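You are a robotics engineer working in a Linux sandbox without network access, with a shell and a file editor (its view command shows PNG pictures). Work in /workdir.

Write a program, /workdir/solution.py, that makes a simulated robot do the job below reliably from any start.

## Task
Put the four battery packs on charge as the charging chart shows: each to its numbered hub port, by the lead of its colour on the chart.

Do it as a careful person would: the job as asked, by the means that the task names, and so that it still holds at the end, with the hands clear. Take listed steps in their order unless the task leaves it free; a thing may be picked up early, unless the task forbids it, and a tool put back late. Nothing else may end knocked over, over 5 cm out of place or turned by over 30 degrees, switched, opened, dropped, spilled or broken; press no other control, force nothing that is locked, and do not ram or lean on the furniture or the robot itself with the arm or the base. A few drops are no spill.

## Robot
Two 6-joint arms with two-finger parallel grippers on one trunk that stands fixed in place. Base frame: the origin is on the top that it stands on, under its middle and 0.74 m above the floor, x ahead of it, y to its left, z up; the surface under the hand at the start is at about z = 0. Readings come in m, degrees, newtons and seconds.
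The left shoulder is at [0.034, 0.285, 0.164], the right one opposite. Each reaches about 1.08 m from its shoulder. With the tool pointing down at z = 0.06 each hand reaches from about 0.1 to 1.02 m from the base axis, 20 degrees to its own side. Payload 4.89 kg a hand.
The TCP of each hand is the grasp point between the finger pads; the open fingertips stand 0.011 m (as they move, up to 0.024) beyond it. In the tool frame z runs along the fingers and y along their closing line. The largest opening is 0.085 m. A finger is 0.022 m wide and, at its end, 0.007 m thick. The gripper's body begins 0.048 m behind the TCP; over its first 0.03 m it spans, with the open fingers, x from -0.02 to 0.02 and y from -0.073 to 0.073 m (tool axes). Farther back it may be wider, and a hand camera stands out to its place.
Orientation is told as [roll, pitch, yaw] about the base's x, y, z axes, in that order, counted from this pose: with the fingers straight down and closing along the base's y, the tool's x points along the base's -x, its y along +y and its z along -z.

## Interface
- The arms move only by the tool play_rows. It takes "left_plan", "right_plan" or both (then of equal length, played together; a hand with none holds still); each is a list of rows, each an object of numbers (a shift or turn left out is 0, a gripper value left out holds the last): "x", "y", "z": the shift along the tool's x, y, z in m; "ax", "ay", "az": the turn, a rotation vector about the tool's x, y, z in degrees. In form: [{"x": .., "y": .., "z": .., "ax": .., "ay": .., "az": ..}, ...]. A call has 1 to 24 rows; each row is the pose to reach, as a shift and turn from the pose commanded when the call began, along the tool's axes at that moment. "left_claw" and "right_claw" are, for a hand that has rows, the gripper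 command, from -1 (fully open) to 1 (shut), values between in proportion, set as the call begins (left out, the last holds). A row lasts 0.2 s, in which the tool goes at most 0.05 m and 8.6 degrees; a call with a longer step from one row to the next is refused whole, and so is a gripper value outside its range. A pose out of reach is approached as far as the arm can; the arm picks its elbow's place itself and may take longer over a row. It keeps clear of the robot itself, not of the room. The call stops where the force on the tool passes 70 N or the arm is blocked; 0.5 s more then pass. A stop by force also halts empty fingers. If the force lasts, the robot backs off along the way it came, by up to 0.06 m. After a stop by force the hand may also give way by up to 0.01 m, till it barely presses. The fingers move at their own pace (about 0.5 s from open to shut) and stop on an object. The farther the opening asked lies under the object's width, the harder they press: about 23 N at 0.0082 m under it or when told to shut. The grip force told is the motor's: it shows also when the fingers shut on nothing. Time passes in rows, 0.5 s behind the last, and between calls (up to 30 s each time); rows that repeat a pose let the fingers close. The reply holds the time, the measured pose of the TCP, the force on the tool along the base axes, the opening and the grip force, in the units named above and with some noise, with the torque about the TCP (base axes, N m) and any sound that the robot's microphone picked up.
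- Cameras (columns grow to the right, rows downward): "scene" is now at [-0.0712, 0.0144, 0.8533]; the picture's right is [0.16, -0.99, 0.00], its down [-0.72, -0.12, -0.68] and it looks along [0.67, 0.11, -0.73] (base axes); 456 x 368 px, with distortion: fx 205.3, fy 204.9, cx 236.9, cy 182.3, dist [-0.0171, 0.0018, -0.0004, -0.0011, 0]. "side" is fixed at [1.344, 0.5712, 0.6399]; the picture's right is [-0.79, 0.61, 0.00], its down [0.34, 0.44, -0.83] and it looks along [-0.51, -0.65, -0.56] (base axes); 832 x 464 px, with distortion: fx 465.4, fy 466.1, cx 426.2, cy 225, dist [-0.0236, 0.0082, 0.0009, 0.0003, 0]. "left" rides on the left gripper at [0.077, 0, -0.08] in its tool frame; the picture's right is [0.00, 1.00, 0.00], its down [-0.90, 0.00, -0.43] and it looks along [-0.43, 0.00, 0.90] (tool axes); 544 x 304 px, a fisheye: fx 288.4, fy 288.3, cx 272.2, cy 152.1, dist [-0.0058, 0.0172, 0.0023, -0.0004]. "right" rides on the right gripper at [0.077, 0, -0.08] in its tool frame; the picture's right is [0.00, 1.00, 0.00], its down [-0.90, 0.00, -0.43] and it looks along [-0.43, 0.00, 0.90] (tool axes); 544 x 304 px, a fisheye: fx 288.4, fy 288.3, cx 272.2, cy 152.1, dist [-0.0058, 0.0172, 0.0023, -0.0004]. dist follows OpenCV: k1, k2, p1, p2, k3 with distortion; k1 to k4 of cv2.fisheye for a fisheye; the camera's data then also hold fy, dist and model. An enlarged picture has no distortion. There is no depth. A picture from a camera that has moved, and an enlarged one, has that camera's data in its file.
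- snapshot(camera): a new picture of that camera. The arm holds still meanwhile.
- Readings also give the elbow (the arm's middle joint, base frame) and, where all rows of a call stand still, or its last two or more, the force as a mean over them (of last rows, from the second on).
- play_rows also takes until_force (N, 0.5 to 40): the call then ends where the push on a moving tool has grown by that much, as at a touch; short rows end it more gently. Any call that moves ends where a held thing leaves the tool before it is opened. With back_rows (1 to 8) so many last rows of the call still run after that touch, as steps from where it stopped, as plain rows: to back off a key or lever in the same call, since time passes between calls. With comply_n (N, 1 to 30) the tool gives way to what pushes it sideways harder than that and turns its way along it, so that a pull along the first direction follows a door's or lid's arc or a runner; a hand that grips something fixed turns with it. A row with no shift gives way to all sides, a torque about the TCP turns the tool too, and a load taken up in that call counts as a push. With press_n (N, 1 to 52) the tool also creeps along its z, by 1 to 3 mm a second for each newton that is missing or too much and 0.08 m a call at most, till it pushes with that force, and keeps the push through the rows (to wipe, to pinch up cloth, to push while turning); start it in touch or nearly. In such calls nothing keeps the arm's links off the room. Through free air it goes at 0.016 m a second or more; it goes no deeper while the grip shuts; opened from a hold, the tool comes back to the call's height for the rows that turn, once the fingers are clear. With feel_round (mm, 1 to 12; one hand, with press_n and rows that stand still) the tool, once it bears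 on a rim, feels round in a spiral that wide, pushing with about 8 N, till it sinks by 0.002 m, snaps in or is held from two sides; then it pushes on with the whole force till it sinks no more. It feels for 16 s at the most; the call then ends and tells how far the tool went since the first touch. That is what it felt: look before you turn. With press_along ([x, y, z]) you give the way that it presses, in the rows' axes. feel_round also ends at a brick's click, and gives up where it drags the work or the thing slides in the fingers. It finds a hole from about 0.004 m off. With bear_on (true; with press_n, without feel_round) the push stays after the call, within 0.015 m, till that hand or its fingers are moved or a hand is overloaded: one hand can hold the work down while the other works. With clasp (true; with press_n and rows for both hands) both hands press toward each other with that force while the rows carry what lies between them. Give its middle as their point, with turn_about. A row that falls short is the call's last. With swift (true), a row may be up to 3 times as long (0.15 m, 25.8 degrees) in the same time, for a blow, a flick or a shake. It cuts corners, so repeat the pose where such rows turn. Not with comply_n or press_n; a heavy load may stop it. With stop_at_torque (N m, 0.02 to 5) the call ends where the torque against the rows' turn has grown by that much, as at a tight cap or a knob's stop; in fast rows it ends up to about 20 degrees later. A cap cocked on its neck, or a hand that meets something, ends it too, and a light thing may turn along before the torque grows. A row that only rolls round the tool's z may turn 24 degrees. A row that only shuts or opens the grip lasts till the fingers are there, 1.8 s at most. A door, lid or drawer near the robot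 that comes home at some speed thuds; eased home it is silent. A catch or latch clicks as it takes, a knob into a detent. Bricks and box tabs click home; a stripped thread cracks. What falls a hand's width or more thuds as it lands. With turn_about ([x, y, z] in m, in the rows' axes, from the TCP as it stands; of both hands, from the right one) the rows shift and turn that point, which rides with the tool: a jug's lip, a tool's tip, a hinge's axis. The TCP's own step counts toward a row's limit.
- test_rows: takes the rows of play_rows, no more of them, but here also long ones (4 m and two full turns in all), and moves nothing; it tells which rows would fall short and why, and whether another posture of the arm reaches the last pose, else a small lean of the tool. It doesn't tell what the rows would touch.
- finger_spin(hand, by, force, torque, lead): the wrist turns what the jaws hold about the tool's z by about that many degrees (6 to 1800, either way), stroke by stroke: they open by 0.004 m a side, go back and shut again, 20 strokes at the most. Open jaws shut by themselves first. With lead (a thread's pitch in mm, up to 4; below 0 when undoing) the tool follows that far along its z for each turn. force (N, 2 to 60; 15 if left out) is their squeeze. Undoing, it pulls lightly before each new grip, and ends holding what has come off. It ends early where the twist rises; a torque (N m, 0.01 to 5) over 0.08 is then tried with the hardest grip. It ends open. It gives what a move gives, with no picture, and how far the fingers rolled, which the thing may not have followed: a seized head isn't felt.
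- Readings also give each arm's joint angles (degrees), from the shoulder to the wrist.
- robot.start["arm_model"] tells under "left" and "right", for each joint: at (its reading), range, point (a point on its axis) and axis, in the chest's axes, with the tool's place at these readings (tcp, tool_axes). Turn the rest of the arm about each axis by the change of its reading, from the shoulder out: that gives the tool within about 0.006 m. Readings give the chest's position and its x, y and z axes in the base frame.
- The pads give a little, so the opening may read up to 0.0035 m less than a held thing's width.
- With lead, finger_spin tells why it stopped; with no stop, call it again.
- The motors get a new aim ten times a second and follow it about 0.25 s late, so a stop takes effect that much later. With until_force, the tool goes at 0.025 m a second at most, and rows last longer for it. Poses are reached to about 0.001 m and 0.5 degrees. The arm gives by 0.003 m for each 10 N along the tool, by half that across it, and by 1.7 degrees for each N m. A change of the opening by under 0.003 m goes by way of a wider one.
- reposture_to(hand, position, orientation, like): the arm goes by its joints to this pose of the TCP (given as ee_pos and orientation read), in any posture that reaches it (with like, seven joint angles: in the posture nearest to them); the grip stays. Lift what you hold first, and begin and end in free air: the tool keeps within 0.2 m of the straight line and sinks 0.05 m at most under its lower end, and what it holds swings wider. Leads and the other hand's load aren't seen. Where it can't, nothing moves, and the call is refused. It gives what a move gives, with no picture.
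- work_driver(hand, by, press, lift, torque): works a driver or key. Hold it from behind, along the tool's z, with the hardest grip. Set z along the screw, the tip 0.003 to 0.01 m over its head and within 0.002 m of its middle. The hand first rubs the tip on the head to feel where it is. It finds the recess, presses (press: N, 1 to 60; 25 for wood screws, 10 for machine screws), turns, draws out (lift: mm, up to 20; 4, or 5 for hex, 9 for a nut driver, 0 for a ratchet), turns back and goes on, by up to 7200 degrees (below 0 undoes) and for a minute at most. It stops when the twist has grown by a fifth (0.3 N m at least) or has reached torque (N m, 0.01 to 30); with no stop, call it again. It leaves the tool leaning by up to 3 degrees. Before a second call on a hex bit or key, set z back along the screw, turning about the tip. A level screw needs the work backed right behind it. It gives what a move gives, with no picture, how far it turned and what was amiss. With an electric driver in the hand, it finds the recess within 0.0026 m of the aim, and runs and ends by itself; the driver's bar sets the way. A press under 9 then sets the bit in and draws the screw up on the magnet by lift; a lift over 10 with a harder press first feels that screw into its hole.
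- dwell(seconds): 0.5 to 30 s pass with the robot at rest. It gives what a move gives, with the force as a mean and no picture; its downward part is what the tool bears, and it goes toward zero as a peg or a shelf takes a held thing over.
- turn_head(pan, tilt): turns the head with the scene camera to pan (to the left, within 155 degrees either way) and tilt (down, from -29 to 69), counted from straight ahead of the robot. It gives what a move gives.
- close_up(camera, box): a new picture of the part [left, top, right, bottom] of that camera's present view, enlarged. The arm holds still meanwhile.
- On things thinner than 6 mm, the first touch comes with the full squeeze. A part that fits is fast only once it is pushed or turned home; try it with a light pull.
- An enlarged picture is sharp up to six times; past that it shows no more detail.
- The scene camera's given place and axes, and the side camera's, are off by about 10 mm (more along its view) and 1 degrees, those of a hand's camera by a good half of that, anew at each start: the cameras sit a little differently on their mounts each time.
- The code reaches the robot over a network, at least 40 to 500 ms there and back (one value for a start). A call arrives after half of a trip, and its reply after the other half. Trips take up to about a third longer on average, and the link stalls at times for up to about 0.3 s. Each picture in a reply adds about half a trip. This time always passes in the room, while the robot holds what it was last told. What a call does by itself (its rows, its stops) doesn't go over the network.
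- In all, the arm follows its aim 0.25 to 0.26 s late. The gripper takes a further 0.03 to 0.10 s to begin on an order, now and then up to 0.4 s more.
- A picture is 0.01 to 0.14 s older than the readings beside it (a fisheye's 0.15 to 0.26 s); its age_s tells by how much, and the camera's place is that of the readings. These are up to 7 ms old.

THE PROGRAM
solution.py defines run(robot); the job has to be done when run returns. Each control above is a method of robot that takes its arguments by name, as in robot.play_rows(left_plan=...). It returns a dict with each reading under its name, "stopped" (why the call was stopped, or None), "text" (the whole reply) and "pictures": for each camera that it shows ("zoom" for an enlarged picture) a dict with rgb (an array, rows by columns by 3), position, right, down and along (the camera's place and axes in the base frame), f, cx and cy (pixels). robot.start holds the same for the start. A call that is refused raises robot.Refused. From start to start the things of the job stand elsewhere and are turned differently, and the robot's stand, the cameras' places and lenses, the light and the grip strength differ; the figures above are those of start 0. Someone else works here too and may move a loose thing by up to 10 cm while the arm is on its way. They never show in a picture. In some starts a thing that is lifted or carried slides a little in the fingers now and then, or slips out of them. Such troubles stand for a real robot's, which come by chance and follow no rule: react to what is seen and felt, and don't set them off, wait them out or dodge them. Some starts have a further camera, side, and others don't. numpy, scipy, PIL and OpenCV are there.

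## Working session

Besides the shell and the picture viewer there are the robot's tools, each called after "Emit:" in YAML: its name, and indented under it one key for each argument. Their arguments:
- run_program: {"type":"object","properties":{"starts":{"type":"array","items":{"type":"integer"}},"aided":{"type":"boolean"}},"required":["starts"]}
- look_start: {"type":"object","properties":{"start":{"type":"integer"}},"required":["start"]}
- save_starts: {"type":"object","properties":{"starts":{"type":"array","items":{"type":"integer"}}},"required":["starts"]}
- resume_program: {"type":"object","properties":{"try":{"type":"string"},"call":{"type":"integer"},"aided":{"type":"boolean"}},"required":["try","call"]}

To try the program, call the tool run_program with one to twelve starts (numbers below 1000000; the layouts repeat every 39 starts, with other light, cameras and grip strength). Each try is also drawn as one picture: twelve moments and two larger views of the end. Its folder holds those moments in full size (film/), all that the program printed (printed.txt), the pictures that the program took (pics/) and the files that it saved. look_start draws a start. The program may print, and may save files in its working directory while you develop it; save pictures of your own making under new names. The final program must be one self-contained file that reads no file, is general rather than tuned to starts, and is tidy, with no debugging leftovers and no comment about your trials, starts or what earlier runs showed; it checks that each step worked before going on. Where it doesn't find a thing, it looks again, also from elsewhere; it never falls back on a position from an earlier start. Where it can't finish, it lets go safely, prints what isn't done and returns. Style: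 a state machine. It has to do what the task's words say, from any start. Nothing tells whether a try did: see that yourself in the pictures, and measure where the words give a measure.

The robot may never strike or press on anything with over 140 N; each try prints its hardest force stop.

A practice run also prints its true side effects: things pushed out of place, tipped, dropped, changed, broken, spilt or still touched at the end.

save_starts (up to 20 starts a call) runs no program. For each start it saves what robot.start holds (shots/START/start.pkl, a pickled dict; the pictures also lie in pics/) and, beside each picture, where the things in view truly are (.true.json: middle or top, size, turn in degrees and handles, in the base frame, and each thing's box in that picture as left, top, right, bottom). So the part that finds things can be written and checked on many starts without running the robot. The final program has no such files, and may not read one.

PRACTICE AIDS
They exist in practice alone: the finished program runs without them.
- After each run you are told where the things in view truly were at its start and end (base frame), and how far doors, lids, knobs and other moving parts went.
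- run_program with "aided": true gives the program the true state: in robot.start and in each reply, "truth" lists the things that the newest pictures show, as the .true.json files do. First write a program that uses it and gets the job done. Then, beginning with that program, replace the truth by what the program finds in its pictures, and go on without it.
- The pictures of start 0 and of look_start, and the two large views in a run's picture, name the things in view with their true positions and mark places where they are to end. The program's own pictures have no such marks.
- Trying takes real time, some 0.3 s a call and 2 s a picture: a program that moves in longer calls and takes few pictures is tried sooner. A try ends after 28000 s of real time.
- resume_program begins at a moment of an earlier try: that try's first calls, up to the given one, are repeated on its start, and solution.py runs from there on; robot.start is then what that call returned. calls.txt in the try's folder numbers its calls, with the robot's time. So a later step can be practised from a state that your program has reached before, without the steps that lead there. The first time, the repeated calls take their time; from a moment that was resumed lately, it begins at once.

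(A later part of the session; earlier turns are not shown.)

```bash
cd /workdir && sed -n 331,648p src/f_job.py
```

```text
        socketed = []
        for seat in (self.seats[colour, kind] for kind in KINDS if (colour, kind) in self.offered):
            plug = find_in_socket(patch.view, seat, 0.0005)
            if plug:
                socketed.append(seat if seat.key in self.latched else plug)
        return find_plugs(patch, self.row, colour, socketed, self.latched_seats(colour))

    def overview(self):
        """Looks over the table: what is home, and how the leads lie. One beyond the view is taken as last seen."""
        self.fallback = self.overview
        arm, face, unseen, sightings = self.arm, self.row.face, set(self.plan), {}
        wanted = set(self.leads if self.leads and not self.idle_swaps else self.plan)
        arm.grip(WIDE_OPEN)
        poses = [((face + 0.08, self.hub[1] + aside * arm.side, z), yaw * arm.side, tilt)
                 for aside, z, yaw, tilt in ((0.12, 0.26, 0, 5), (0.04, 0.27, -17, 8), (0.26, 0.22, 0, 5),
                                             (0.08, 0.2, 0, 5))]
        first = self.setbacks % len(poses)
        for number, view in enumerate(self.views(poses[first:] + poses[:first], arm.halves)):
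            patch = Patch(view, np.array([face + 0.155, self.hub[1], LYING_HEIGHT]), 0.45, 1.1, 0.001)
            for colour in sorted(unseen):
                lead = self.leads.get(colour)
                if not lead or lead.shows_in(view):
                    plugs = self.plugs_in(patch, colour)
                    if len(plugs) == len(KINDS):
                        unseen.remove(colour)
                    if plugs and (colour not in sightings or colour not in unseen):
                        sightings[colour] = patch, plugs
                elif colour not in sightings and (number or not lead.doubt):
                    unseen.remove(colour)
            if not unseen & wanted:
                break
        for colour, (patch, plugs) in sightings.items():
            covered = [seat for seat in self.latched_seats(colour) if seat.key not in [plug.key for plug in plugs]]
            self.leads[colour] = trace_lead(patch, self.row, plugs + covered)
            self.latched -= {plug.key for plug in self.leads[colour].plugs if plug.lying and plug.match}
        return self.check_crossings

    def as_it_lies(self, crossing):
        """The crossing told from the lead that is seen to be the lower, or else was so before; None if unknown."""
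        point = self.leads[crossing.lower].place(crossing.along_lower)
        poses = (((self.row.face + 0.08, point[1] + aside * self.arm.side, 0.2), 0, 10)
                 for aside in (0.0, 0.05, 0.14, 0.2))
        for view in islice(self.views(poses, lambda: [self.arm.box(point, 0.08)]), 2):
            top = uppermost(view, point, crossing.upper, crossing.lower)
            if top:
                return crossing if top > 0 else crossing.flipped()
        slips = {way: min((way.slip(before) for pair in self.lay.crossings for before in pair), default=np.inf)
                 for way in (crossing, crossing.flipped())}
        if min(slips.values()) < MOST_SLIP:
            return min(slips, key=slips.get)
        return next((way for way in slips if not self.leads[way.lower].loose), None)

    def check_crossings(self):
        """Sees which lead is on top wherever two cross that are not both home."""
        leads, pairs, twist = tuple(self.leads.values()), [], 0
        for a, b in combinations(leads, 2):
            pairs.append(frozenset(filter(None, map(self.as_it_lies, a.crossings(b) if a.loose or b.loose else ()))))
            twist += twist_of(pairs[-1]) if {a.colour, b.colour} == self.rivals else 0
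        self.lay = Lay(leads, tuple(pairs), twist)
        return self.choose

    def best_shift(self, plug, grip, limit=np.inf):
        """Where best to lay a plug so held, its tip toward the sockets: the cost of the job then, and the plug laid."""
        turning = np.clip(grip.yaw + self.facing - plug.yaw, -100, 100) - grip.yaw
        hold = turn("z", turning) @ (grip.point - plug.middle)
        y = plug.middle[1] + np.clip(self.seats[plug.key].middle[1] - plug.middle[1], -0.03, 0.03)
        area = grid(np.array([self.row.face + 0.095, round(y, 2), LYING_HEIGHT]), 0.12, 0.27, 0.03)
        grip = replace(grip, yaw=grip.yaw + turning, tilt=grip.carried_tilt)
        places = [replace(plug, middle=place, yaw=wrap(plug.yaw + turning)) for place in area.reshape(-1, 3)
                  if self.room(self.arm, replace(grip, point=place + hold)) > MARGIN]
        return self.planner.best_shift(self.lay, self.arm, plug, filter(self.leads[plug.colour].spans, places), limit)

    def weigh_shifts(self, course):
        """Takes up a shift instead of the course's first step, if one of them makes the rest easier by enough."""
        cost, hard = course.cost, {step.plug.key for step in course.steps if step.hardship > SHIFT_COST}
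        if hard or abs(course.twist) > 1:
            hard |= {(colour, kind) for pair in self.lay.crossings for crossing in pair
                     for colour in (crossing.lower, crossing.upper) for kind in KINDS}
        for plug in (plug for lead in self.lay.leads for plug in lead.plugs if plug.key in hard):
            grip, weariness = self.any_grip(self.arm, plug), 0.5 * self.tries[plug.key]
            shifted, laid = self.best_shift(plug, grip, cost - weariness) if grip else (cost, None)
            if laid:
                cost, self.plug, self.goal = shifted + weariness, plug, laid

    def choose(self):
        """Picks the plug to put in, to lay elsewhere or to check next, or leaves the turn to the other arm."""
        self.planner, self.plug = Planner(self.seats, self.rivals, self.effort), None
        courses = {arm: course for arm, course in self.planner.courses(self.lay).items() if arm}
        if courses:
            swap = np.inf if self.idle_swaps else SWAP_COST
            course = courses[min(courses, key=lambda arm: courses[arm].cost + (swap if arm is self.other else 0.0))]
            if course.steps[0].arm is self.arm:
                self.plug, self.goal = course.steps[0].plug, self.seats[course.steps[0].plug.key]
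            self.weigh_shifts(course)
        if self.plug:
            self.idle_swaps = 0
            self.tries[self.plug.key] += 1
            return self.inspect if self.plug.lying else self.inspect_socket
        unchecked = [seat for key, seat in self.seats.items()
                     if key in self.latched - self.checked and self.checks[key] < MOST_CHECKS]
        for seat in unchecked if not courses else []:
            if self.direct_grip(self.arm, seat):
                self.plug = self.goal = seat
                self.checks[seat.key] += 1
                return self.inspect_socket
        self.idle_swaps += 1
        if self.idle_swaps > 3 or not courses and not unchecked and (self.all_latched or self.idle_swaps > 1):
            return self.tidy_up
        self.fallback = self.make_room
        self.swap_arms()
        return self.make_room

    def close_views(self, plug):
        poses = (((max(plug.middle[0] - back, self.row.face + 0.085), plug.middle[1], z), 0, tilt)
                 for back, z, tilt in ((0.01, HOVER_HEIGHT, 0), (0.03, HOVER_HEIGHT, 10), (0.06, 0.1, 20),
                                       (0.09, 0.1, 25)))
        return islice(self.views(poses, lambda: [self.arm.box(plug.behind(0.02), 0.17)]), 2)

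    def find_closely(self, seen):
        """The plug as a close view shows it, and that view's patch. One that stays hidden stands for its cord's end."""
        patch = None
        for view in self.close_views(seen):
            patch = Patch(view, seen.behind(0.02), 0.17, 0.17, 0.0005)
            spots = [spot for spot in patch.lumps(seen.colour) if distance(spot, seen.middle) < 0.025]
            fits = [fit_plug(view, seen.colour, spot, 0.00025) for spot in spots or [seen.middle]]
            for plug in sorted(fits, key=lambda fit: -fit.match):
                if plug.match > 0.6 and apart_from(plug.middle, self.latched_seats(seen.colour), view):
                    if plug.kind is not seen.kind and (plug.match < 0.85 or plug.key in self.latched):
                        plug = fit_plug(view, seen.colour, plug.middle, 0.00025, (seen.kind,))
                    return plug, patch
        if patch is None or seen.match and not self.failures[seen.key]:
            raise Trouble(f"the {seen} is not where it was seen")
        line = self.leads[seen.colour].line_from(seen.kind)
        return replace(seen, middle=line[1], yaw=np.angle(flat(line[3] - line[2]), deg=True), match=0.0), patch

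    def inspect(self):
        """Looks closely at the chosen plug, and picks a grip with room for the fingers."""
        plug, patch = self.find_closely(self.plug)
        self.plug, choices, failures = plug, rate_holds(patch, plug, self.row), self.failures[plug.key]
        plain = self.goal.home and plug.match > 0.75 and failures < 2 and choices and choices[0][0] == CLEAR
        direct = plain and self.direct_grip(self.arm, plug)
        if direct:
            self.grip, self.goal = replace(direct, draw=choices[0][1].draw), self.seats[plug.key]
            return self.grasp
        grips = self.fetching_grips(self.arm, [hold for _, hold in choices])
        if not grips:
            raise Trouble(f"the fingers find no room at the {plug}")
        self.grip = grips[failures % len(grips)]
        self.goal = self.best_shift(plug, self.grip)[1]
        if self.goal is None:
            raise Trouble(f"there is no place to lay the {plug}")
        return self.grasp

    def inspect_socket(self):
        """Looks closely at a plug in its socket: one that seems home is to be pressed, any other put in anew."""
        seat = self.goal
        plug = next(filter(None, (find_in_socket(view, seat, 0.00025) for view in self.close_views(seat))), None)
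        if plug is None:
            self.latched.discard(seat.key)
            raise Trouble(f"the {seat} is not in its socket")
        self.plug = seat if seat.key in self.latched and sits_straight(plug, seat) else plug
        self.grip, self.idle_swaps = self.direct_grip(self.arm, self.plug), 0
        if self.grip is None:
            raise Trouble(f"the {seat} is out of reach")
        return self.grasp

    # ------------------------------------------------------------ moving a plug

    def check_held(self):
        """A plug that is to go in must be held squarely; for a shift any hold will do."""
        least, most = (self.grip.width,) * 2 if self.goal.home else (CORD_WIDTH, LARGE.body[1])
        if not least - 0.002 < self.arm.gap < most + 0.002 or self.arm.reading("finger_force") < 5:
            raise Trouble(f"the fingers do not hold the {self.plug} (gap {1000 * self.arm.gap:.1f} mm)")

    def holding(self, middle, yaw):
        """The tool's pose that gives the held plug this middle and yaw."""
        yaw = wrap(yaw + self.grip.yaw - self.plug.yaw)
        return middle - turn("z", yaw) @ self.offset, tool_axes(yaw, self.grip.carried_tilt)

    def grasp(self):
        arm, grip, plug = self.arm, self.grip, self.plug
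        if not plug.home:
            self.checked.clear()
        arm.grip(grip.width + 2 * FINGER_PLAY)
        self.go(grip.tcp + APPROACH * Z, grip.axes, pace=0.025)
        arm.settle(grip.tcp + 0.015 * Z, grip.axes, 0.001)
        arm.push(-(0.02 if plug.lying else 0.015) * Z, 3)
        if arm.tcp[2] > grip.tcp[2] + 0.006:
            raise Trouble(f"the fingers came down on something at the {plug}")
        if plug.lying and grip.raised:
            arm.move(at_height(arm.tcp, max(arm.tcp[2] + 0.001, grip.touch + grip.raised)))
        arm.grip(0.0)
        self.check_held()
        if plug.home:
            return self.press_home
        self.offset = (plug.middle - arm.tcp) @ turn("z", grip.yaw)
        if grip.width > CORD_WIDTH:
            self.offset[1] = 0.0
        return self.lift if plug.lying else self.pull_out

    def snaps_in(self, depth):
        """Pushes the held plug into its socket; tells whether it was heard to snap in."""
        snaps = self.link.snaps
        self.arm.push(-heading(self.facing) * (depth + 0.008), SEATING_FORCE)
        return self.link.snaps > snaps

    def press_home(self):
        """A plug that has worked loose snaps in again when it is pressed, and is then checked once more."""
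        if self.snaps_in(0.002):
            print(f"the {self.plug} had worked loose and was pressed home")
        else:
            self.checked.add(self.plug.key)
        self.withdraw()
        return self.choose

    def pull_out(self):
        self.latched.discard(self.plug.key)
        self.arm.move(self.arm.tcp + heading(self.facing) * (self.plug.kind.tip[0] + 0.015), pace=0.004)
        self.check_held()
        return self.insert

    def lift(self):
        """Draws the plug out from under any cord, and raises it clear of the plugs that are home."""
        arm, drawn = self.arm, self.arm.tcp + heading(self.plug.yaw) * self.grip.draw + 0.001 * Z
        if self.grip.draw and drawn[0] > self.row.face + 0.03 and self.has_room(drawn + APPROACH * Z, arm.axes):
            arm.move(drawn, pace=0.008)
        arm.move(arm.tcp + 0.02 * Z, pace=0.012)
        x = max(arm.tcp[0] - 0.04, self.row.face + 0.045)
        arm.move(np.array([x, arm.tcp[1], CARRY_HEIGHT - self.offset[2]]), pace=0.015)
        self.check_held()
        return self.carry

    def carry(self):
        """Carries the plug to just before its socket, or to where it is to be laid."""
        goal = self.goal
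        place = goal.behind(goal.kind.tip[0] + 0.012) if goal.home else goal.middle
        self.go(*self.holding(at_height(place, CARRY_HEIGHT if goal.home else 0.04), goal.yaw), pace=0.02)
        self.check_held()
        return self.insert if goal.home else self.lay_down

    def insert(self):
        """Pushes the plug home till it snaps in, trying a little to each side if it won't."""
        arm, seat = self.arm, self.goal
        gap = seat.kind.tip[0] + 0.005
        self.offered.add(seat.key)
        for aside, up in AIMS:
            arm.settle(*self.holding(seat.behind(gap) + aside * Y + up * Z, self.facing))
            if self.snaps_in(gap):
                self.latched.add(seat.key)
                self.setbacks = 0
                return self.release
            arm.move(arm.tcp + heading(self.facing) * gap, pace=0.005)
            self.check_held()
        raise Trouble(f"the {seat} did not go in")

    def lay_down(self):
        self.arm.push((self.grip.touch - 0.004 - self.arm.tcp[2]) * Z, 3, pace=0.003)
        return self.release

    def release(self):
        self.lay = self.planner.outcome(self.lay, self.goal)[0]
        self.leads = {lead.colour: lead for lead in self.lay.leads}
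        self.failures[self.goal.key], self.plug = 0, None
        self.withdraw()
        return self.overview

    def withdraw(self):
        """Lets go, and opens wide as soon as the fingertips are above the other plugs."""
        arm, self.offset = self.arm, None
        arm.grip(arm.gap + 0.008)
        if arm.push(0.016 * Z, 6, pace=0.004):
            raise Trouble("the fingers caught on something")
        arm.grip(WIDE_OPEN)
        arm.move(arm.tcp + 0.015 * Z)
        arm.move(np.array([min(arm.tcp[0], self.row.face + 0.08), arm.tcp[1], max(arm.tcp[2], HOVER_HEIGHT)]))

    # ------------------------------------------------------------ trouble, and the end

    def recover(self):
        """Lays down what is held, gets clear, and takes the job up again while there is hope."""
        arm, holding, self.offset = self.arm, self.offset is not None, None
        if self.plug:
            self.failures[self.plug.key] += 1
            self.plug = None
        if holding and arm.gap > 0.002:
            arm.push(max(self.row.face + 0.06 - arm.tcp[0], 0.001) * X, 20)
            self.lay_down()
        if arm.tcp[2] < HOVER_HEIGHT - 0.005:
            self.withdraw()
        elif self.leaflet and distance(arm.tcp, self.leaflet.top) < 0.1:
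            arm.grip(WIDE_OPEN)
            arm.move(arm.tcp - 0.1 * arm.axes[:, 2])
        if self.setbacks >= (MOST_SETBACKS if self.seats else MOST_SURVEYS):
            return self.tidy_up
        return self.read_plan if isinstance(self.trouble, Contact) and self.fallback == self.overview else self.fallback

    def tidy_up(self):
        self.fallback = self.tidy_up
        self.park(self.arm)
        self.arm.grip(WIDE_OPEN)
        if self.leaflet_home:
            self.find_leaflet_again()
            self.slide_leaflet(self.leaflet_home)
            self.park(self.arm)

    def report(self):
        undone = [f"the {kind.name} {colour} plug is not in {socket}" for colour, (letter, digit) in self.plan.items()
                  for kind, socket in ((LARGE, f"port {digit}"), (SMALL, f"pack {letter}"))
                  if (colour, kind) not in self.latched]
        if not self.plan:
            undone.append("no pack is on charge, since the station or its chart was not made out")
        if self.leaflet_home and distance(self.leaflet.top, self.leaflet_home.top) > 0.03:
            undone.append("the leaflet is not back in its place")
        print("\n".join(f"not done: {what}" for what in undone) or "all packs are on charge as the chart shows")


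def run(robot):
    Job(robot).run()
```

```bash
cd /workdir && cat src/a_base.py
```

```text
"""Puts the battery packs on charge as the charging chart shows.

Lengths are in metres and angles in degrees, in the robot's base frame. The table is z = 0.
"""
from collections import Counter
from dataclasses import dataclass, replace
from functools import cache, cached_property, lru_cache
from itertools import combinations, islice
from operator import attrgetter
from typing import NamedTuple

import cv2
import numpy as np
from scipy.ndimage import map_coordinates
from scipy.optimize import least_squares, minimize
from scipy.spatial.transform import Rotation

X, Y, Z = np.eye(3)
FINGERS_DOWN = np.diag([-1.0, 1.0, -1.0])


class Trouble(Exception):
    """A step did not work out."""


class Contact(Trouble):
    """An arm touched something."""


# ---------------------------------------------------------------- geometry

def turn(axes, angles):
    return Rotation.from_euler(axes, angles, degrees=True).as_matrix()


def turn_between(before, after):
    """The rotation vector from one set of axes to another, in the first."""
    return Rotation.from_matrix(before.T @ after).as_rotvec(degrees=True)


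def heading(yaw):
    return np.array([np.cos(np.radians(yaw)), np.sin(np.radians(yaw)), 0.0])


def tool_axes(yaw=0.0, tilt=0.0):
    """Fingers down and closing across the heading, their tips leaning along it by tilt."""
    return turn("z", yaw) @ turn("y", -tilt) @ FINGERS_DOWN


def tool_yaw(axes):
    return np.degrees(np.arctan2(-axes[0, 1], axes[1, 1]))


def axes_between(begin, end, share):
    """The tool's axes on the way from begin to end. The wrist turns by way of yaw 0, clear of its stops."""
    swing = tool_yaw(end) - tool_yaw(begin)
    lean = turn_between(turn("z", swing) @ begin, end)
    return turn("z", swing * share) @ begin @ Rotation.from_rotvec(lean * share, degrees=True).as_matrix()


def wrap(angle):
    return (angle + 180.0) % 360.0 - 180.0


def at_height(point, z):
    return np.array([point[0], point[1], z])


def unit(vector):
    return vector / np.linalg.norm(vector)


def distance(a, b):
    return np.linalg.norm(a - b, axis=-1)


def segment_distance(points, a, b):
    share = np.clip((points - a) @ (b - a) / max((b - a) @ (b - a), 1e-12), 0.0, 1.0)
    return distance(points, a + share[..., None] * (b - a))


def grid(centre, rows, columns, step, down=X, right=Y):
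    """The points of a flat patch, rows by columns in size, as the pixels of a picture."""
    a, b = ((np.arange(n) - (n - 1) / 2) * step for n in (round(rows / step), round(columns / step)))
    return centre + a[:, None, None] * down + b[None, :, None] * right


# ---------------------------------------------------------------- cameras

CAMERA_PLACE = np.array([0.077, 0.0, -0.08])
CAMERA_AXES = turn("y", -25.5) @ np.array([Y, -X, Z]).T


@dataclass
class View:
    """The pictures of a hand camera from one pose of the tool, with the correction of the camera's mount."""
    pictures: list
    tcp: np.ndarray
    axes: np.ndarray
    mount: np.ndarray

    def camera(self):
        axes = self.axes @ CAMERA_AXES
        place = self.tcp + self.axes @ CAMERA_PLACE + axes @ self.mount[:3]
        return place, axes @ Rotation.from_rotvec(self.mount[3:]).as_matrix()

    def project(self, points, lens):
        place, axes = self.camera()
        x, y, z = np.moveaxis((points - place) @ axes, -1, 0)
        if lens.get("model") == "fisheye":
            radius = np.maximum(np.hypot(x, y), 1e-9)
            angle = np.arctan2(radius, z)
            scale = angle * np.polyval([*lens["dist"][::-1], 1.0], angle ** 2) / radius
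        else:
            scale = 1.0 / np.maximum(z, 1e-3)
        return np.stack([x * scale * lens["f"] + lens["cx"],
                         y * scale * lens.get("fy", lens["f"]) + lens["cy"]], axis=-1).astype(np.float32)

    def sample(self, points):
        """The colours seen at a grid of points; black outside the pictures."""
        return np.max([cv2.remap(picture["rgb"].astype(np.float32), self.project(points, picture), None,
                                 cv2.INTER_LINEAR) for picture in self.pictures], axis=0)

    def shows(self, points):
        return bool(self.sample(points.reshape(1, -1, 3)).max(axis=-1).all())

    def slide_to_height(self, points, z):
        """The points at height z that lie on the same lines of sight."""
        place = self.camera()[0]
        return place + (points - place) * ((z - place[2]) / (points[..., 2] - place[2]))[..., None]


# ---------------------------------------------------------------- arms

ROW_SHIFT, ROW_TURN, MOST_ROWS = 0.04, 8.0, 20
WIDE_OPEN = 0.085
JOINTS = [0, 1, 3, 4, 5, 6]
SHOULDER_RADIUS, UPPER_ARM_RADIUS, ELBOW_RADIUS, FOREARM_RADIUS = 0.082, 0.058, 0.087, 0.042
ELBOW_SETBACK, ELBOW_OVERHANG, CAMERA_RADIUS = 0.025, 0.03, 0.016


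class Link:
    """The robot, with its newest readings and the number of snaps that it has heard."""

    def __init__(self, robot):
        self.robot, self.readings, self.snaps = robot, robot.start, 0

    @property
    def leaning(self):
        return "leant" in self.readings["text"]

    def call(self, control, **arguments):
        try:
            reply = getattr(self.robot, control)(**arguments)
        except self.robot.Refused as refusal:
            raise Trouble(f"{control} was refused: {refusal}") from refusal
        if "left_ee_pos" in reply:
            self.readings = reply
        self.snaps += "heard: snap" in reply["text"]
        return reply


class Arm:
    def __init__(self, link, name):
        self.link, self.name = link, name
        self.side = 1 if name == "left" else -1
        self.mount = np.zeros(6)
        start = link.robot.start
        model, chest = start["arm_model"][name], np.array(start["chest position"])
        self.lens = start["pictures"][name]
        self.rest = np.radians(model["at"])[JOINTS]
        self.limits = np.radians(model["range"])[JOINTS]
        self.pivots = np.array(model["point"])[JOINTS] + chest
        self.hinges = np.array(model["axis"])[JOINTS]
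        self.hinges /= np.linalg.norm(self.hinges, axis=1, keepdims=True)
        self.rest_tcp, self.rest_axes = model["tcp"] + chest, np.array(model["tool_axes"]).T

    def reading(self, what):
        return np.array(self.link.readings[f"{self.name}_{what}"])

    @property
    def tcp(self):
        return self.reading("ee_pos")

    @property
    def axes(self):
        return turn("xyz", self.reading("orientation")) @ FINGERS_DOWN

    @property
    def gap(self):
        return float(self.reading("finger_gap"))

    def forward(self, angles):
        """The tool's place and axes, and each joint's pivot and hinge, at these joint angles."""
        rotation, shift, pivots, hinges = np.eye(3), np.zeros(3), [], []
        steps = Rotation.from_rotvec(self.hinges * (angles - self.rest)[:, None]).as_matrix()
        for pivot, hinge, step in zip(self.pivots, self.hinges, steps):
            pivots.append(rotation @ pivot + shift)
            hinges.append(rotation @ hinge)
            shift = shift + rotation @ (pivot - step @ pivot)
            rotation = rotation @ step
        return rotation @ self.rest_tcp + shift, rotation @ self.rest_axes, np.array(pivots), np.array(hinges)

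    def clearance(self, tcp, axes, obstacles):
        """The room between the arm's links and the obstacle points; far below zero if out of reach."""
        angles = self.rest.copy()
        angles[-1] += self.side * np.radians(tool_yaw(axes) - tool_yaw(self.rest_axes))
        for _ in range(25):
            place, rotation, pivots, hinges = self.forward(angles)
            error = np.r_[tcp - place, 0.3 * Rotation.from_matrix(axes @ rotation.T).as_rotvec()]
            if np.linalg.norm(error) < 3e-4:
                break
            jacobian = np.vstack([np.cross(hinges, place - pivots).T, 0.3 * hinges.T])
            step = jacobian.T @ np.linalg.solve(jacobian @ jacobian.T + 1e-4 * np.eye(6), error)
            angles = np.clip(angles + step * min(1.0, 0.3 / np.abs(step).max()), *self.limits.T)
        else:
            return -1.0
        shoulder, elbow, wrist = pivots[1:4]
        upper_end = elbow + hinges[1] * ((shoulder - elbow) @ hinges[1])
        back, camera = ELBOW_SETBACK * unit(shoulder - upper_end), tcp + axes @ CAMERA_PLACE
        links = [(shoulder, shoulder, SHOULDER_RADIUS), (shoulder, upper_end, UPPER_ARM_RADIUS),
                 (upper_end + back + ELBOW_OVERHANG * unit(upper_end - elbow), elbow + back, ELBOW_RADIUS),
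                 (elbow, wrist, FOREARM_RADIUS), (camera, camera, CAMERA_RADIUS)]
        return min(segment_distance(obstacles, a, b).min() - radius for a, b, radius in links)

    def play(self, rows, **options):
        plan = [dict(zip(("x", "y", "z", "ax", "ay", "az"), map(float, row))) for row in rows]
        return self.link.call("play_rows", **{f"{self.name}_plan": plan}, **options)

    def rows_to(self, tcp, axes, pace):
        """The rows of the straight way to a pose, by pace a row."""
        begin, shift = self.axes, self.axes.T @ (tcp - self.tcp)
        swing = 20 * np.linalg.norm(turn_between(begin, axes_between(begin, axes, 0.05)))
        count = int(max(np.linalg.norm(shift) / pace, swing / ROW_TURN)) + 1
        return [np.r_[shift * share, turn_between(begin, axes_between(begin, axes, share))]
                for share in np.arange(1, count + 1) / count]

    def move(self, tcp, axes=None, pace=ROW_SHIFT):
        """Goes straight to a pose, and back again if the arm meets something on the way."""
        axes = self.axes if axes is None else axes
        for _ in range(len(self.rows_to(tcp, axes, pace)) // MOST_ROWS + 2):
            begin, free, rows = (self.tcp, self.axes), not self.link.leaning, self.rows_to(tcp, axes, pace)
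            stopped = self.play(rows[:MOST_ROWS])["stopped"]
            if free and self.link.leaning:
                self.play(self.rows_to(*begin, ROW_SHIFT)[:MOST_ROWS])
                raise Contact(f"the {self.name} arm met something")
            if stopped:
                raise Trouble(stopped)
            if distance(self.tcp, tcp) < 0.008 and np.linalg.norm(turn_between(self.axes, axes)) < 4:
                return
        raise Trouble(f"the {self.name} hand fell short of its aim")

    def settle(self, tcp, axes, within=0.0006):
        """Goes to a pose and corrects it while it is measurably off."""
        for _ in range(4):
            self.move(tcp, axes, pace=0.02)
            if distance(self.tcp, tcp) < within:
                return

    def push(self, shift, force, pace=0.002):
        """Goes by shift till the push has grown by force, and stops pressing there; tells whether it has."""
        goal, count = self.tcp + shift, min(int(np.linalg.norm(shift) / pace) + 1, MOST_ROWS)
        reply = self.play([self.axes.T @ shift * (i + 1) / count for i in range(count)], until_force=force)
        if not reply["stopped"] and distance(self.tcp, goal) > 0.002:
            self.play([self.axes.T @ (self.tcp - goal)])
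        return bool(reply["stopped"])

    def grip(self, gap):
        claw = float(np.clip(1.0 - 2.0 * gap / WIDE_OPEN, -1.0, 1.0))
        self.play([np.zeros(3)], **{f"{self.name}_claw": claw})

    def halves(self):
        """The boxes of the left and the right part of the camera's picture."""
        height, width = self.lens["rgb"].shape[:2]
        return [[0, 0, height, height], [width - height, 0, width, height]]

    def box(self, point, span):
        """The box of the camera's picture that shows span around the point."""
        view, size = View([], self.tcp, self.axes, self.mount), np.array(self.lens["rgb"].shape[1::-1])
        side = min(round(span * self.lens["f"] / distance(point, view.camera()[0])), size.min())
        corner = np.clip(np.round(view.project(point, self.lens) - side / 2), 0, size - side)
        return [int(value) for value in (*corner, *(corner + side))]

    def look(self, *boxes):
        """The view of the hand's camera once it is at rest: whole, or enlarged in these boxes."""
        self.link.call("dwell", seconds=0.5)
        pictures = [self.link.call("close_up", camera=self.name, box=box)["pictures"]["zoom"] for box in boxes]
        pictures = pictures or [self.link.call("snapshot", camera=self.name)["pictures"][self.name]]
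        return View(pictures, self.tcp, self.axes, self.mount)
```

```bash
cd /workdir && cat src/d_things.py
```

```text
# ---------------------------------------------------------------- colours

COLOURS = ("red", "green", "blue", "yellow")
COLOURED = 0.5


def colour_maps(rgb):
    """For each lead colour, how strongly each pixel shows it against the grey around it; 1 is in full."""
    seen = rgb.max(axis=-1) > 0
    grey = np.median(rgb[seen], axis=0) if seen.any() else 1.0
    red, green, blue = np.moveaxis(rgb / np.maximum(grey, 1.0), -1, 0)
    light = np.maximum(np.maximum(red, green), np.maximum(blue, 0.3))
    return {"red": (red - np.maximum(green, blue) - np.abs(green - blue)) / light / 0.68,
            "green": (green - np.maximum(red, blue)) / light / 0.40,
            "blue": (blue - np.maximum(red, green)) / light / 0.47,
            "yellow": (np.minimum(red, green) - blue - np.abs(red - green) / 2) / light / 0.45}


# ---------------------------------------------------------------- the chart and the leaflet

STAND_WIDTH, STAND_TOP, STAND_LEAN = 0.42, 0.262, 30.0
STAND_LENGTH = STAND_TOP / np.cos(np.radians(STAND_LEAN))
CHART_ROWS, CHART_LABEL_SIDE, CHART_LABEL_RISE = (0.204, 0.153, 0.102, 0.051), 0.152, 0.006


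@dataclass
class Stand:
    """A leaning board, by the middle of its top edge and the way that it faces."""
    top: np.ndarray
    yaw: float

    @property
    def right(self):
        return heading(self.yaw + 90)

    @property
    def down(self):
        return turn("z", self.yaw) @ turn("y", -STAND_LEAN) @ -Z

    def point(self, aside, up):
        """A point of the board, aside from its middle and up from its foot."""
        return self.top + np.multiply.outer(aside, self.right) + np.multiply.outer(STAND_LENGTH - up, self.down)

    @cached_property
    def points(self):
        return self.point(*np.meshgrid(np.linspace(-0.5, 0.5, 29) * STAND_WIDTH,
                                       np.linspace(0, STAND_LENGTH, 16))).reshape(-1, 3)


def find_leaflet(view):
    """The bright board that faces the robot, by the contrast along its outline, or None."""
    picture = view.pictures[0]
    light = np.log(cv2.GaussianBlur(picture["rgb"].astype(np.float32).mean(axis=-1), (0, 0), 1.0) + 5.0)
    half, share = STAND_WIDTH / 2, np.linspace(0.05, 0.95, 8)

    def outline(board, inset):
        sides = [board.point(np.full(8, s * (half - inset)), share * STAND_LENGTH) for s in (-1, 1)]
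        top = board.point(half * np.array([-0.95, -0.9, -0.85, -0.8, 0.8, 0.85, 0.9, 0.95]),
                          np.full(8, STAND_LENGTH - 2 * inset))
        return np.vstack([*sides, top])

    def contrast(tops, yaw):
        inside, outside = (cv2.remap(light, view.project(tops + outline(Stand(STAND_TOP * Z, yaw), inset), picture),
                                     None, cv2.INTER_LINEAR, borderMode=cv2.BORDER_REPLICATE)
                           for inset in (0.006, -0.006))
        return np.minimum(inside - outside, 0.4).mean(axis=-1) + 0.05 * (inside - outside).mean(axis=-1)

    best, middle, yaw = 0.0, at_height(view.camera()[0], 0.0), 180.0
    for rows, columns, step, turns in ((0.24, 0.5, 0.004, np.arange(-12, 13, 3)),
                                       (0.016, 0.016, 0.001, np.arange(-2, 2.1, 0.5))):
        tops = grid(middle, rows, columns, step).reshape(-1, 1, 3)
        values = np.array([contrast(tops, angle) for angle in yaw + turns])
        which, where = np.unravel_index(np.argmax(values), values.shape)
        best, middle, yaw = values.max(), tops[where, 0], yaw + turns[which]
    return Stand(at_height(middle, STAND_TOP), yaw) if best > 0.2 else None


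def read_chart(view, guess):
    """The chart's stand and its rows as {colour: (letter, digit)}, or None."""
    points = grid(guess.point(0.0, 0.14), 0.25, 0.72, 0.001, guess.down, guess.right)
    bars = []
    for colour, strength in colour_maps(view.sample(points)).items():
        _, parts, boxes, _ = cv2.connectedComponentsWithStats(np.uint8(strength > COLOURED))
        if len(boxes) < 2 or boxes[1:, cv2.CC_STAT_WIDTH].max() < 150:
            return None
        rows, columns = np.nonzero(parts == 1 + np.argmax(boxes[1:, cv2.CC_STAT_WIDTH]))
        ends = [points[rows[end], columns[end]].mean(axis=0)
                for end in (columns < columns.min() + 10, columns > columns.max() - 10)]
        bars.append((colour, ends))
    bars.sort(key=lambda bar: -bar[1][0][2])
    ends = np.array([[view.slide_to_height(end, guess.point(0.0, up)[2]) for end in bar[1]]
                     for bar, up in zip(bars, CHART_ROWS)])
    along = (ends[:, 1] - ends[:, 0]).mean(axis=0)
    chart = Stand(np.zeros(3), np.degrees(np.arctan2(-along[0], along[1])))
    chart = Stand(ends.mean(axis=(0, 1)) - chart.point(0.0, np.mean(CHART_ROWS)), chart.yaw)

    def read(names, aside, up, scale):
        centre = chart.point(aside, up + CHART_LABEL_RISE)
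        matches = sorted((max(label_map(view, name, centre, 0.03, 0.03, 0.001, scale * size, chart.down,
                                        chart.right)[0].max() for size in (0.9, 1.0, 1.1)), name) for name in names)
        return matches[-1][1] if matches[-1][0] > max(0.7, matches[-2][0] + 0.05) else None

    plan = {colour: (read(LETTERS, -CHART_LABEL_SIDE, up, 0.77), read(DIGITS, CHART_LABEL_SIDE, up, 1.1))
            for (colour, _), up in zip(bars, CHART_ROWS)}
    labels = {label for row in plan.values() for label in row}
    return (chart, plan) if None not in labels and len(labels) == 2 * len(plan) else None


# ---------------------------------------------------------------- plugs

@dataclass(frozen=True)
class PlugKind:
    """Sizes as length, width and height; hold is how far behind the body's middle it is held."""
    name: str
    body: tuple
    tip: tuple
    hold: float


LARGE = PlugKind("large", (0.028, 0.016, 0.009), (0.0095, 0.012, 0.0045), 0.006)
SMALL = PlugKind("small", (0.026, 0.0125, 0.0085), (0.007, 0.0083, 0.0026), 0.004)
KINDS = (LARGE, SMALL)
CORD_ROOT, CORD_WIDTH, LYING_HEIGHT = (0.014, 0.0045, 0.0045), 0.004, 0.0045
CUBE = np.array([(x, y, z) for z in (0.5, -0.5) for x in (-0.5, 0.5) for y in (-0.5, 0.5)])


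@dataclass(frozen=True, eq=False)
class Plug:
    """A plug, by its body's middle and the heading from its tip to its cord; home if it is latched in its socket."""
    colour: str
    kind: PlugKind
    middle: np.ndarray
    yaw: float
    home: bool = False
    match: float = 0.0
    largeness: float = 0.0

    def __str__(self):
        return f"{self.kind.name} {self.colour} plug"

    @property
    def key(self):
        return self.colour, self.kind

    @property
    def lying(self):
        return self.middle[2] < SOCKET_HEIGHT / 2

    def behind(self, length):
        return self.middle + heading(self.yaw) * length

    def corners(self):
        """The corners of the cord's root, the body and the tip, the upper four of each first."""
        root, body, tip = CORD_ROOT, self.kind.body, self.kind.tip
        boxes = [CUBE * root + X * (body[0] + root[0]) / 2, CUBE * body, CUBE * tip - X * (body[0] + tip[0]) / 2]
        return np.array(boxes) @ turn("z", self.yaw).T + self.middle


class Patch:
    """A level patch of a view, with its colour maps."""

    def __init__(self, view, centre, rows, columns, step):
        self.view, self.step, self.height = view, step, centre[2]
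        self.points = grid(centre, rows, columns, step)
        rgb = view.sample(self.points)
        light = rgb.max(axis=-1)
        self.unseen, self.dark, self.maps = light == 0, light <= 0.4 * np.percentile(light, 75), colour_maps(rgb)

    def outline(self, plug):
        """The pixels that the coloured parts of the plug would cover."""
        pixels = (self.view.slide_to_height(plug.corners(), self.height) - self.points[0, 0])[..., 1::-1] / self.step
        cord, body, tip = np.int32(np.round(pixels * 16))
        mask = np.zeros(self.points.shape[:2], np.uint8)
        for corners, value in ((cord, 1), (body, 1), (tip, 0), (body[:4], 1)):
            cv2.fillConvexPoly(mask, cv2.convexHull(np.ascontiguousarray(corners)), value, shift=4)
        return mask > 0

    def shown(self, *colours):
        return np.max([self.maps[colour] for colour in colours], axis=0) > COLOURED

    def near(self, mask, reach):
        return cv2.distanceTransform(np.uint8(~mask), cv2.DIST_L2, 5) * self.step < reach

    def area(self, mask):
        """In square millimetres."""
        return mask.sum() * (1000 * self.step) ** 2

    def local(self, point, yaw):
        """How far each pixel lies from the point along the heading, and to its left."""
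        return np.moveaxis(((self.points - point) @ turn("z", yaw))[..., :2], -1, 0)

    def lumps(self, colour):
        """The middles of the spots of this colour that are thicker than a cord, whatever cords lie over them."""
        size = round(0.009 / self.step)
        mostly = cv2.blur(np.float32(self.shown(colour)), (size, size)) > 0.5
        count, parts = cv2.connectedComponents(np.uint8(mostly & ~self.near(~self.shown(*COLOURS), 0.0045)))
        spots = sorted((self.points[parts == i] for i in range(1, count)), key=len, reverse=True)
        return [spot.mean(axis=0) for spot in spots]

    def follow_cord(self, plug, length):
        """Points of the plug's cord with its heading there, as far as it is seen."""
        point, yaw, trail = plug.behind(0.018), plug.yaw, []
        for _ in range(round(length / 0.006)):
            along, across = self.local(point + heading(yaw) * 0.006, yaw)
            here = self.shown(plug.colour) & (np.abs(along) < 0.003) & (np.abs(across) < 0.005)
            aside = across[here].mean() if here.any() else 0.0
            point = point + heading(yaw) * 0.006 + heading(yaw + 90) * aside
            yaw += 0.6 * np.degrees(np.arctan2(aside, 0.006))
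            if here.any():
                trail.append((point, yaw))
        return trail


def fit_plug(view, colour, near, step, kinds=KINDS, yaw=None):
    """The plug of this colour whose outline fits best at near, from yaw if given; match tells how well, up to 1."""
    patch = Patch(view, near, 0.08, 0.08, step)
    strength = patch.maps[colour]
    worth = np.clip(4 * strength / max(np.percentile(strength, 97), 0.7) - 1.8, -1, 1)
    worth[patch.unseen | patch.shown(*COLOURS) & ~patch.shown(colour)] = 0

    def placed(kind, values):
        return Plug(colour, kind, near + np.array([*values[:2], 0.0]) / 1000, wrap(values[2]))

    def loss(values, kind):
        return -worth[patch.outline(placed(kind, values))].sum()

    def best_fit(kind):
        line = min(range(0, 180, 10), key=lambda angle: loss((0, 0, angle), kind)) if yaw is None else yaw
        simplex = np.vstack([np.zeros(3), np.diag([3.0, 3.0, 8.0])])
        begins = [np.array([0.0, 0.0, line + flip]) for flip in ((0, 180) if yaw is None else (0,))]
        return min((minimize(loss, begin, (kind,), "Nelder-Mead",
                             options={"initial_simplex": begin + simplex, "xatol": 0.1, "fatol": np.inf})
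                    for begin in begins), key=lambda fit: fit.fun)

    fits = {kind: best_fit(kind) for kind in kinds}
    largeness = fits[kinds[0]].fun / min(fits[kinds[-1]].fun, -1.0) - 0.88
    kind = kinds[0 if largeness > 0 else -1]
    plug = placed(kind, fits[kind].x)
    mask, shown = patch.outline(plug), worth > 0
    match = (shown & mask).sum() / max(((shown & patch.near(mask, 0.003)) | (mask & (worth < 0))).sum(), 1)
    return replace(plug, match=match, largeness=largeness * (match - 0.5) ** 2)


def find_in_socket(view, seat, step):
    """The plug that the view shows in the socket of this seat, home or not; else None."""
    plug = fit_plug(view, seat.colour, seat.middle, step, (seat.kind,), seat.yaw)
    out, aside, _ = (plug.middle - seat.middle) @ turn("z", seat.yaw)
    if plug.match > 0.5 and -0.005 < out < seat.kind.tip[0] - 0.001 and abs(aside) < 0.007:
        return plug if abs(wrap(plug.yaw - seat.yaw)) < 22 else None
```

```bash
cd /workdir; ls runs | tail -40; cat tmp/t_plan.py
```

```text
022_start104
022_start105
022_start106
022_start107
022_start108
022_start109
022_start110
022_start111
023_start112
023_start113
023_start114
023_start115
023_start116
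023_start117
023_start118
023_start119
023_start120
023_start121
023_start122
023_start123
024_start115
025_start124
025_start125
025_start126
025_start127
025_start128
025_start129
025_start130
025_start131
025_start133
025_start135
025_start138
025_start154
026_start130
027_start130
028_start130
029_start130
030_start130
031_start130
032_start130
import sys, time, itertools; sys.path.insert(0,'/workdir/dev')
from views import *
from main import *
from lean import R
from reach import layout
np.set_printoptions(precision=3, suppress=True)
def nm(p): return p.colour[0] + p.kind.name[0].upper()
def ushape(a, b):
    t = np.linspace(0, 1, 60)[:, None] 
    best = None
    for k in np.arange(.05, .25, .004):
        p, q = a.behind(k), b.behind(k); r = distance(p, q) * .62
        c = (1 - t) ** 3 * p + 3 * t * (1 - t) ** 2 * (p + r * heading(a.yaw)) + 3 * t * t * (1 - t) * (q + r * heading(b.yaw)) + t ** 3 * q
        c = np.vstack([a.middle, c, b.middle]); e = abs(distance(c[1:], c[:-1]).sum() - .475)
        if best is None or e < best[0]: best = e, c
    return Lead((replace(a, match=.9), replace(b, match=.9)), resample(best[1], 25))
def job(s):
    hy, chart, plugs = layout(s); j = Job(R(s)); j.chart = chart
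    j.leaflet = Stand(np.array([.235, hy, .262]), 180.)
    j.labels = {d: np.array([.71, hy + port_offset(d), .06]) for d in DIGITS}
    j.labels.update({l: np.array([.6955, hy + o, .041]) for l, o in zip('ABCD', (-.31, -.2, .2, .31))})
    j.plan = dict(green=('A', '2'), red=('B', '4'), yellow=('C', '3'), blue=('D', '6'))
    def swap(): j.arm, j.other = j.other, j.arm
    j.swap_arms = swap; j.assign_sockets()
    j.leads = {c: ushape(plugs[c, LARGE], plugs[c, SMALL]) for c in COLOURS if (c, LARGE) in plugs and (c, SMALL) in plugs}
    return j
def draw(j):
    im = np.full((190, 500, 3), 200, np.uint8); col = dict(red=(220, 30, 30), green=(20, 150, 50), blue=(30, 60, 220), yellow=(230, 190, 0))
    px = lambda c: np.int32(((c - [.72, j.hub[1] - .5, 0]) / .002)[:, 1::-1]).copy()
    for c, l in j.leads.items():
        cv2.polylines(im, [px(l.line)], False, col[c], 2)
        for p in l.plugs: cv2.polylines(im, [px(np.array([p.behind(-.012), p.behind(.012)]))], False, col[c], 7 if p.kind is LARGE else 5)
    for pr in j.lay.crossings:
        for x in pr: cv2.circle(im, tuple(map(int, px(j.leads[x.upper].place(x.along_upper)[None])[0])), 4, col[x.upper], -1)
    return im
def play(j, ims, lab, s, worst):
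    out = []
    for n in range(24):
        t = time.time(); st = j.choose().__name__; worst.append(time.time() - t)
        if st in ('tidy_up', 'inspect_socket'): break
        if st == 'make_room': out.append('|'); continue
        cr = crowding(j.lay, j.plug); goal = j.goal
        if goal.home and (cr > 2 or not j.direct_grip(j.arm, j.plug)): goal = j.best_shift(j.plug, j.any_grip(j.arm, j.plug))[1]
        ims.append(draw(j)); lab.append('%d %s' % (s, nm(j.plug)))
        lay, harm = j.planner.outcome(j.lay, goal)
        j.leads = {l.colour: replace(l, doubt=0.0) if l.doubt else l for l in lay.leads}; j.setbacks = 0
        j.lay = Lay(tuple(j.leads.values()), lay.crossings, lay.twist)
        if goal.home: j.latched.add(goal.key)
        out.append(nm(j.plug) + ('' if goal.home else '>') + ('(%.1f)' % (cr + harm) if cr + harm > .5 else ''))
    ims.append(draw(j)); lab.append('end')
    return out
if __name__ == '__main__':
    ims = []; lab = []
    for s in map(int, sys.argv[1].split(',')):
        j = job(s)
        if len(j.leads) < 4: print(s, 'incomplete'); continue
        X0 = [a.crossings(b) for a, b in combinations(j.leads.values(), 2)]; n = sum(map(len, X0))
        for flips in list(itertools.product((0, 1), repeat=n))[:int(sys.argv[2]) if len(sys.argv) > 2 else 8]:
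            j = job(s); it = iter(flips); t0 = time.time(); worst = []
            pairs = tuple(frozenset(x.flipped() if next(it) else x for x in xs) for xs in X0)
            tw = sum(twist_of(p) for p, (a, b) in zip(pairs, combinations(j.leads, 2)) if {a, b} == j.rivals)
            j.lay = Lay(tuple(j.leads.values()), pairs, tw)
            head = ' '.join('%s/%s' % (x.upper[0], x.lower[0]) for p in pairs for x in p) + ' W%+d:' % tw
            out = play(j, ims, lab, s, worst)
            print(s, head, ' '.join(out), 'W%+d' % j.lay.twist, '%.0fs worst %.1f' % (time.time() - t0, max(worst)), flush=True)
    mont(ims[:48], 4, labels=lab)
```

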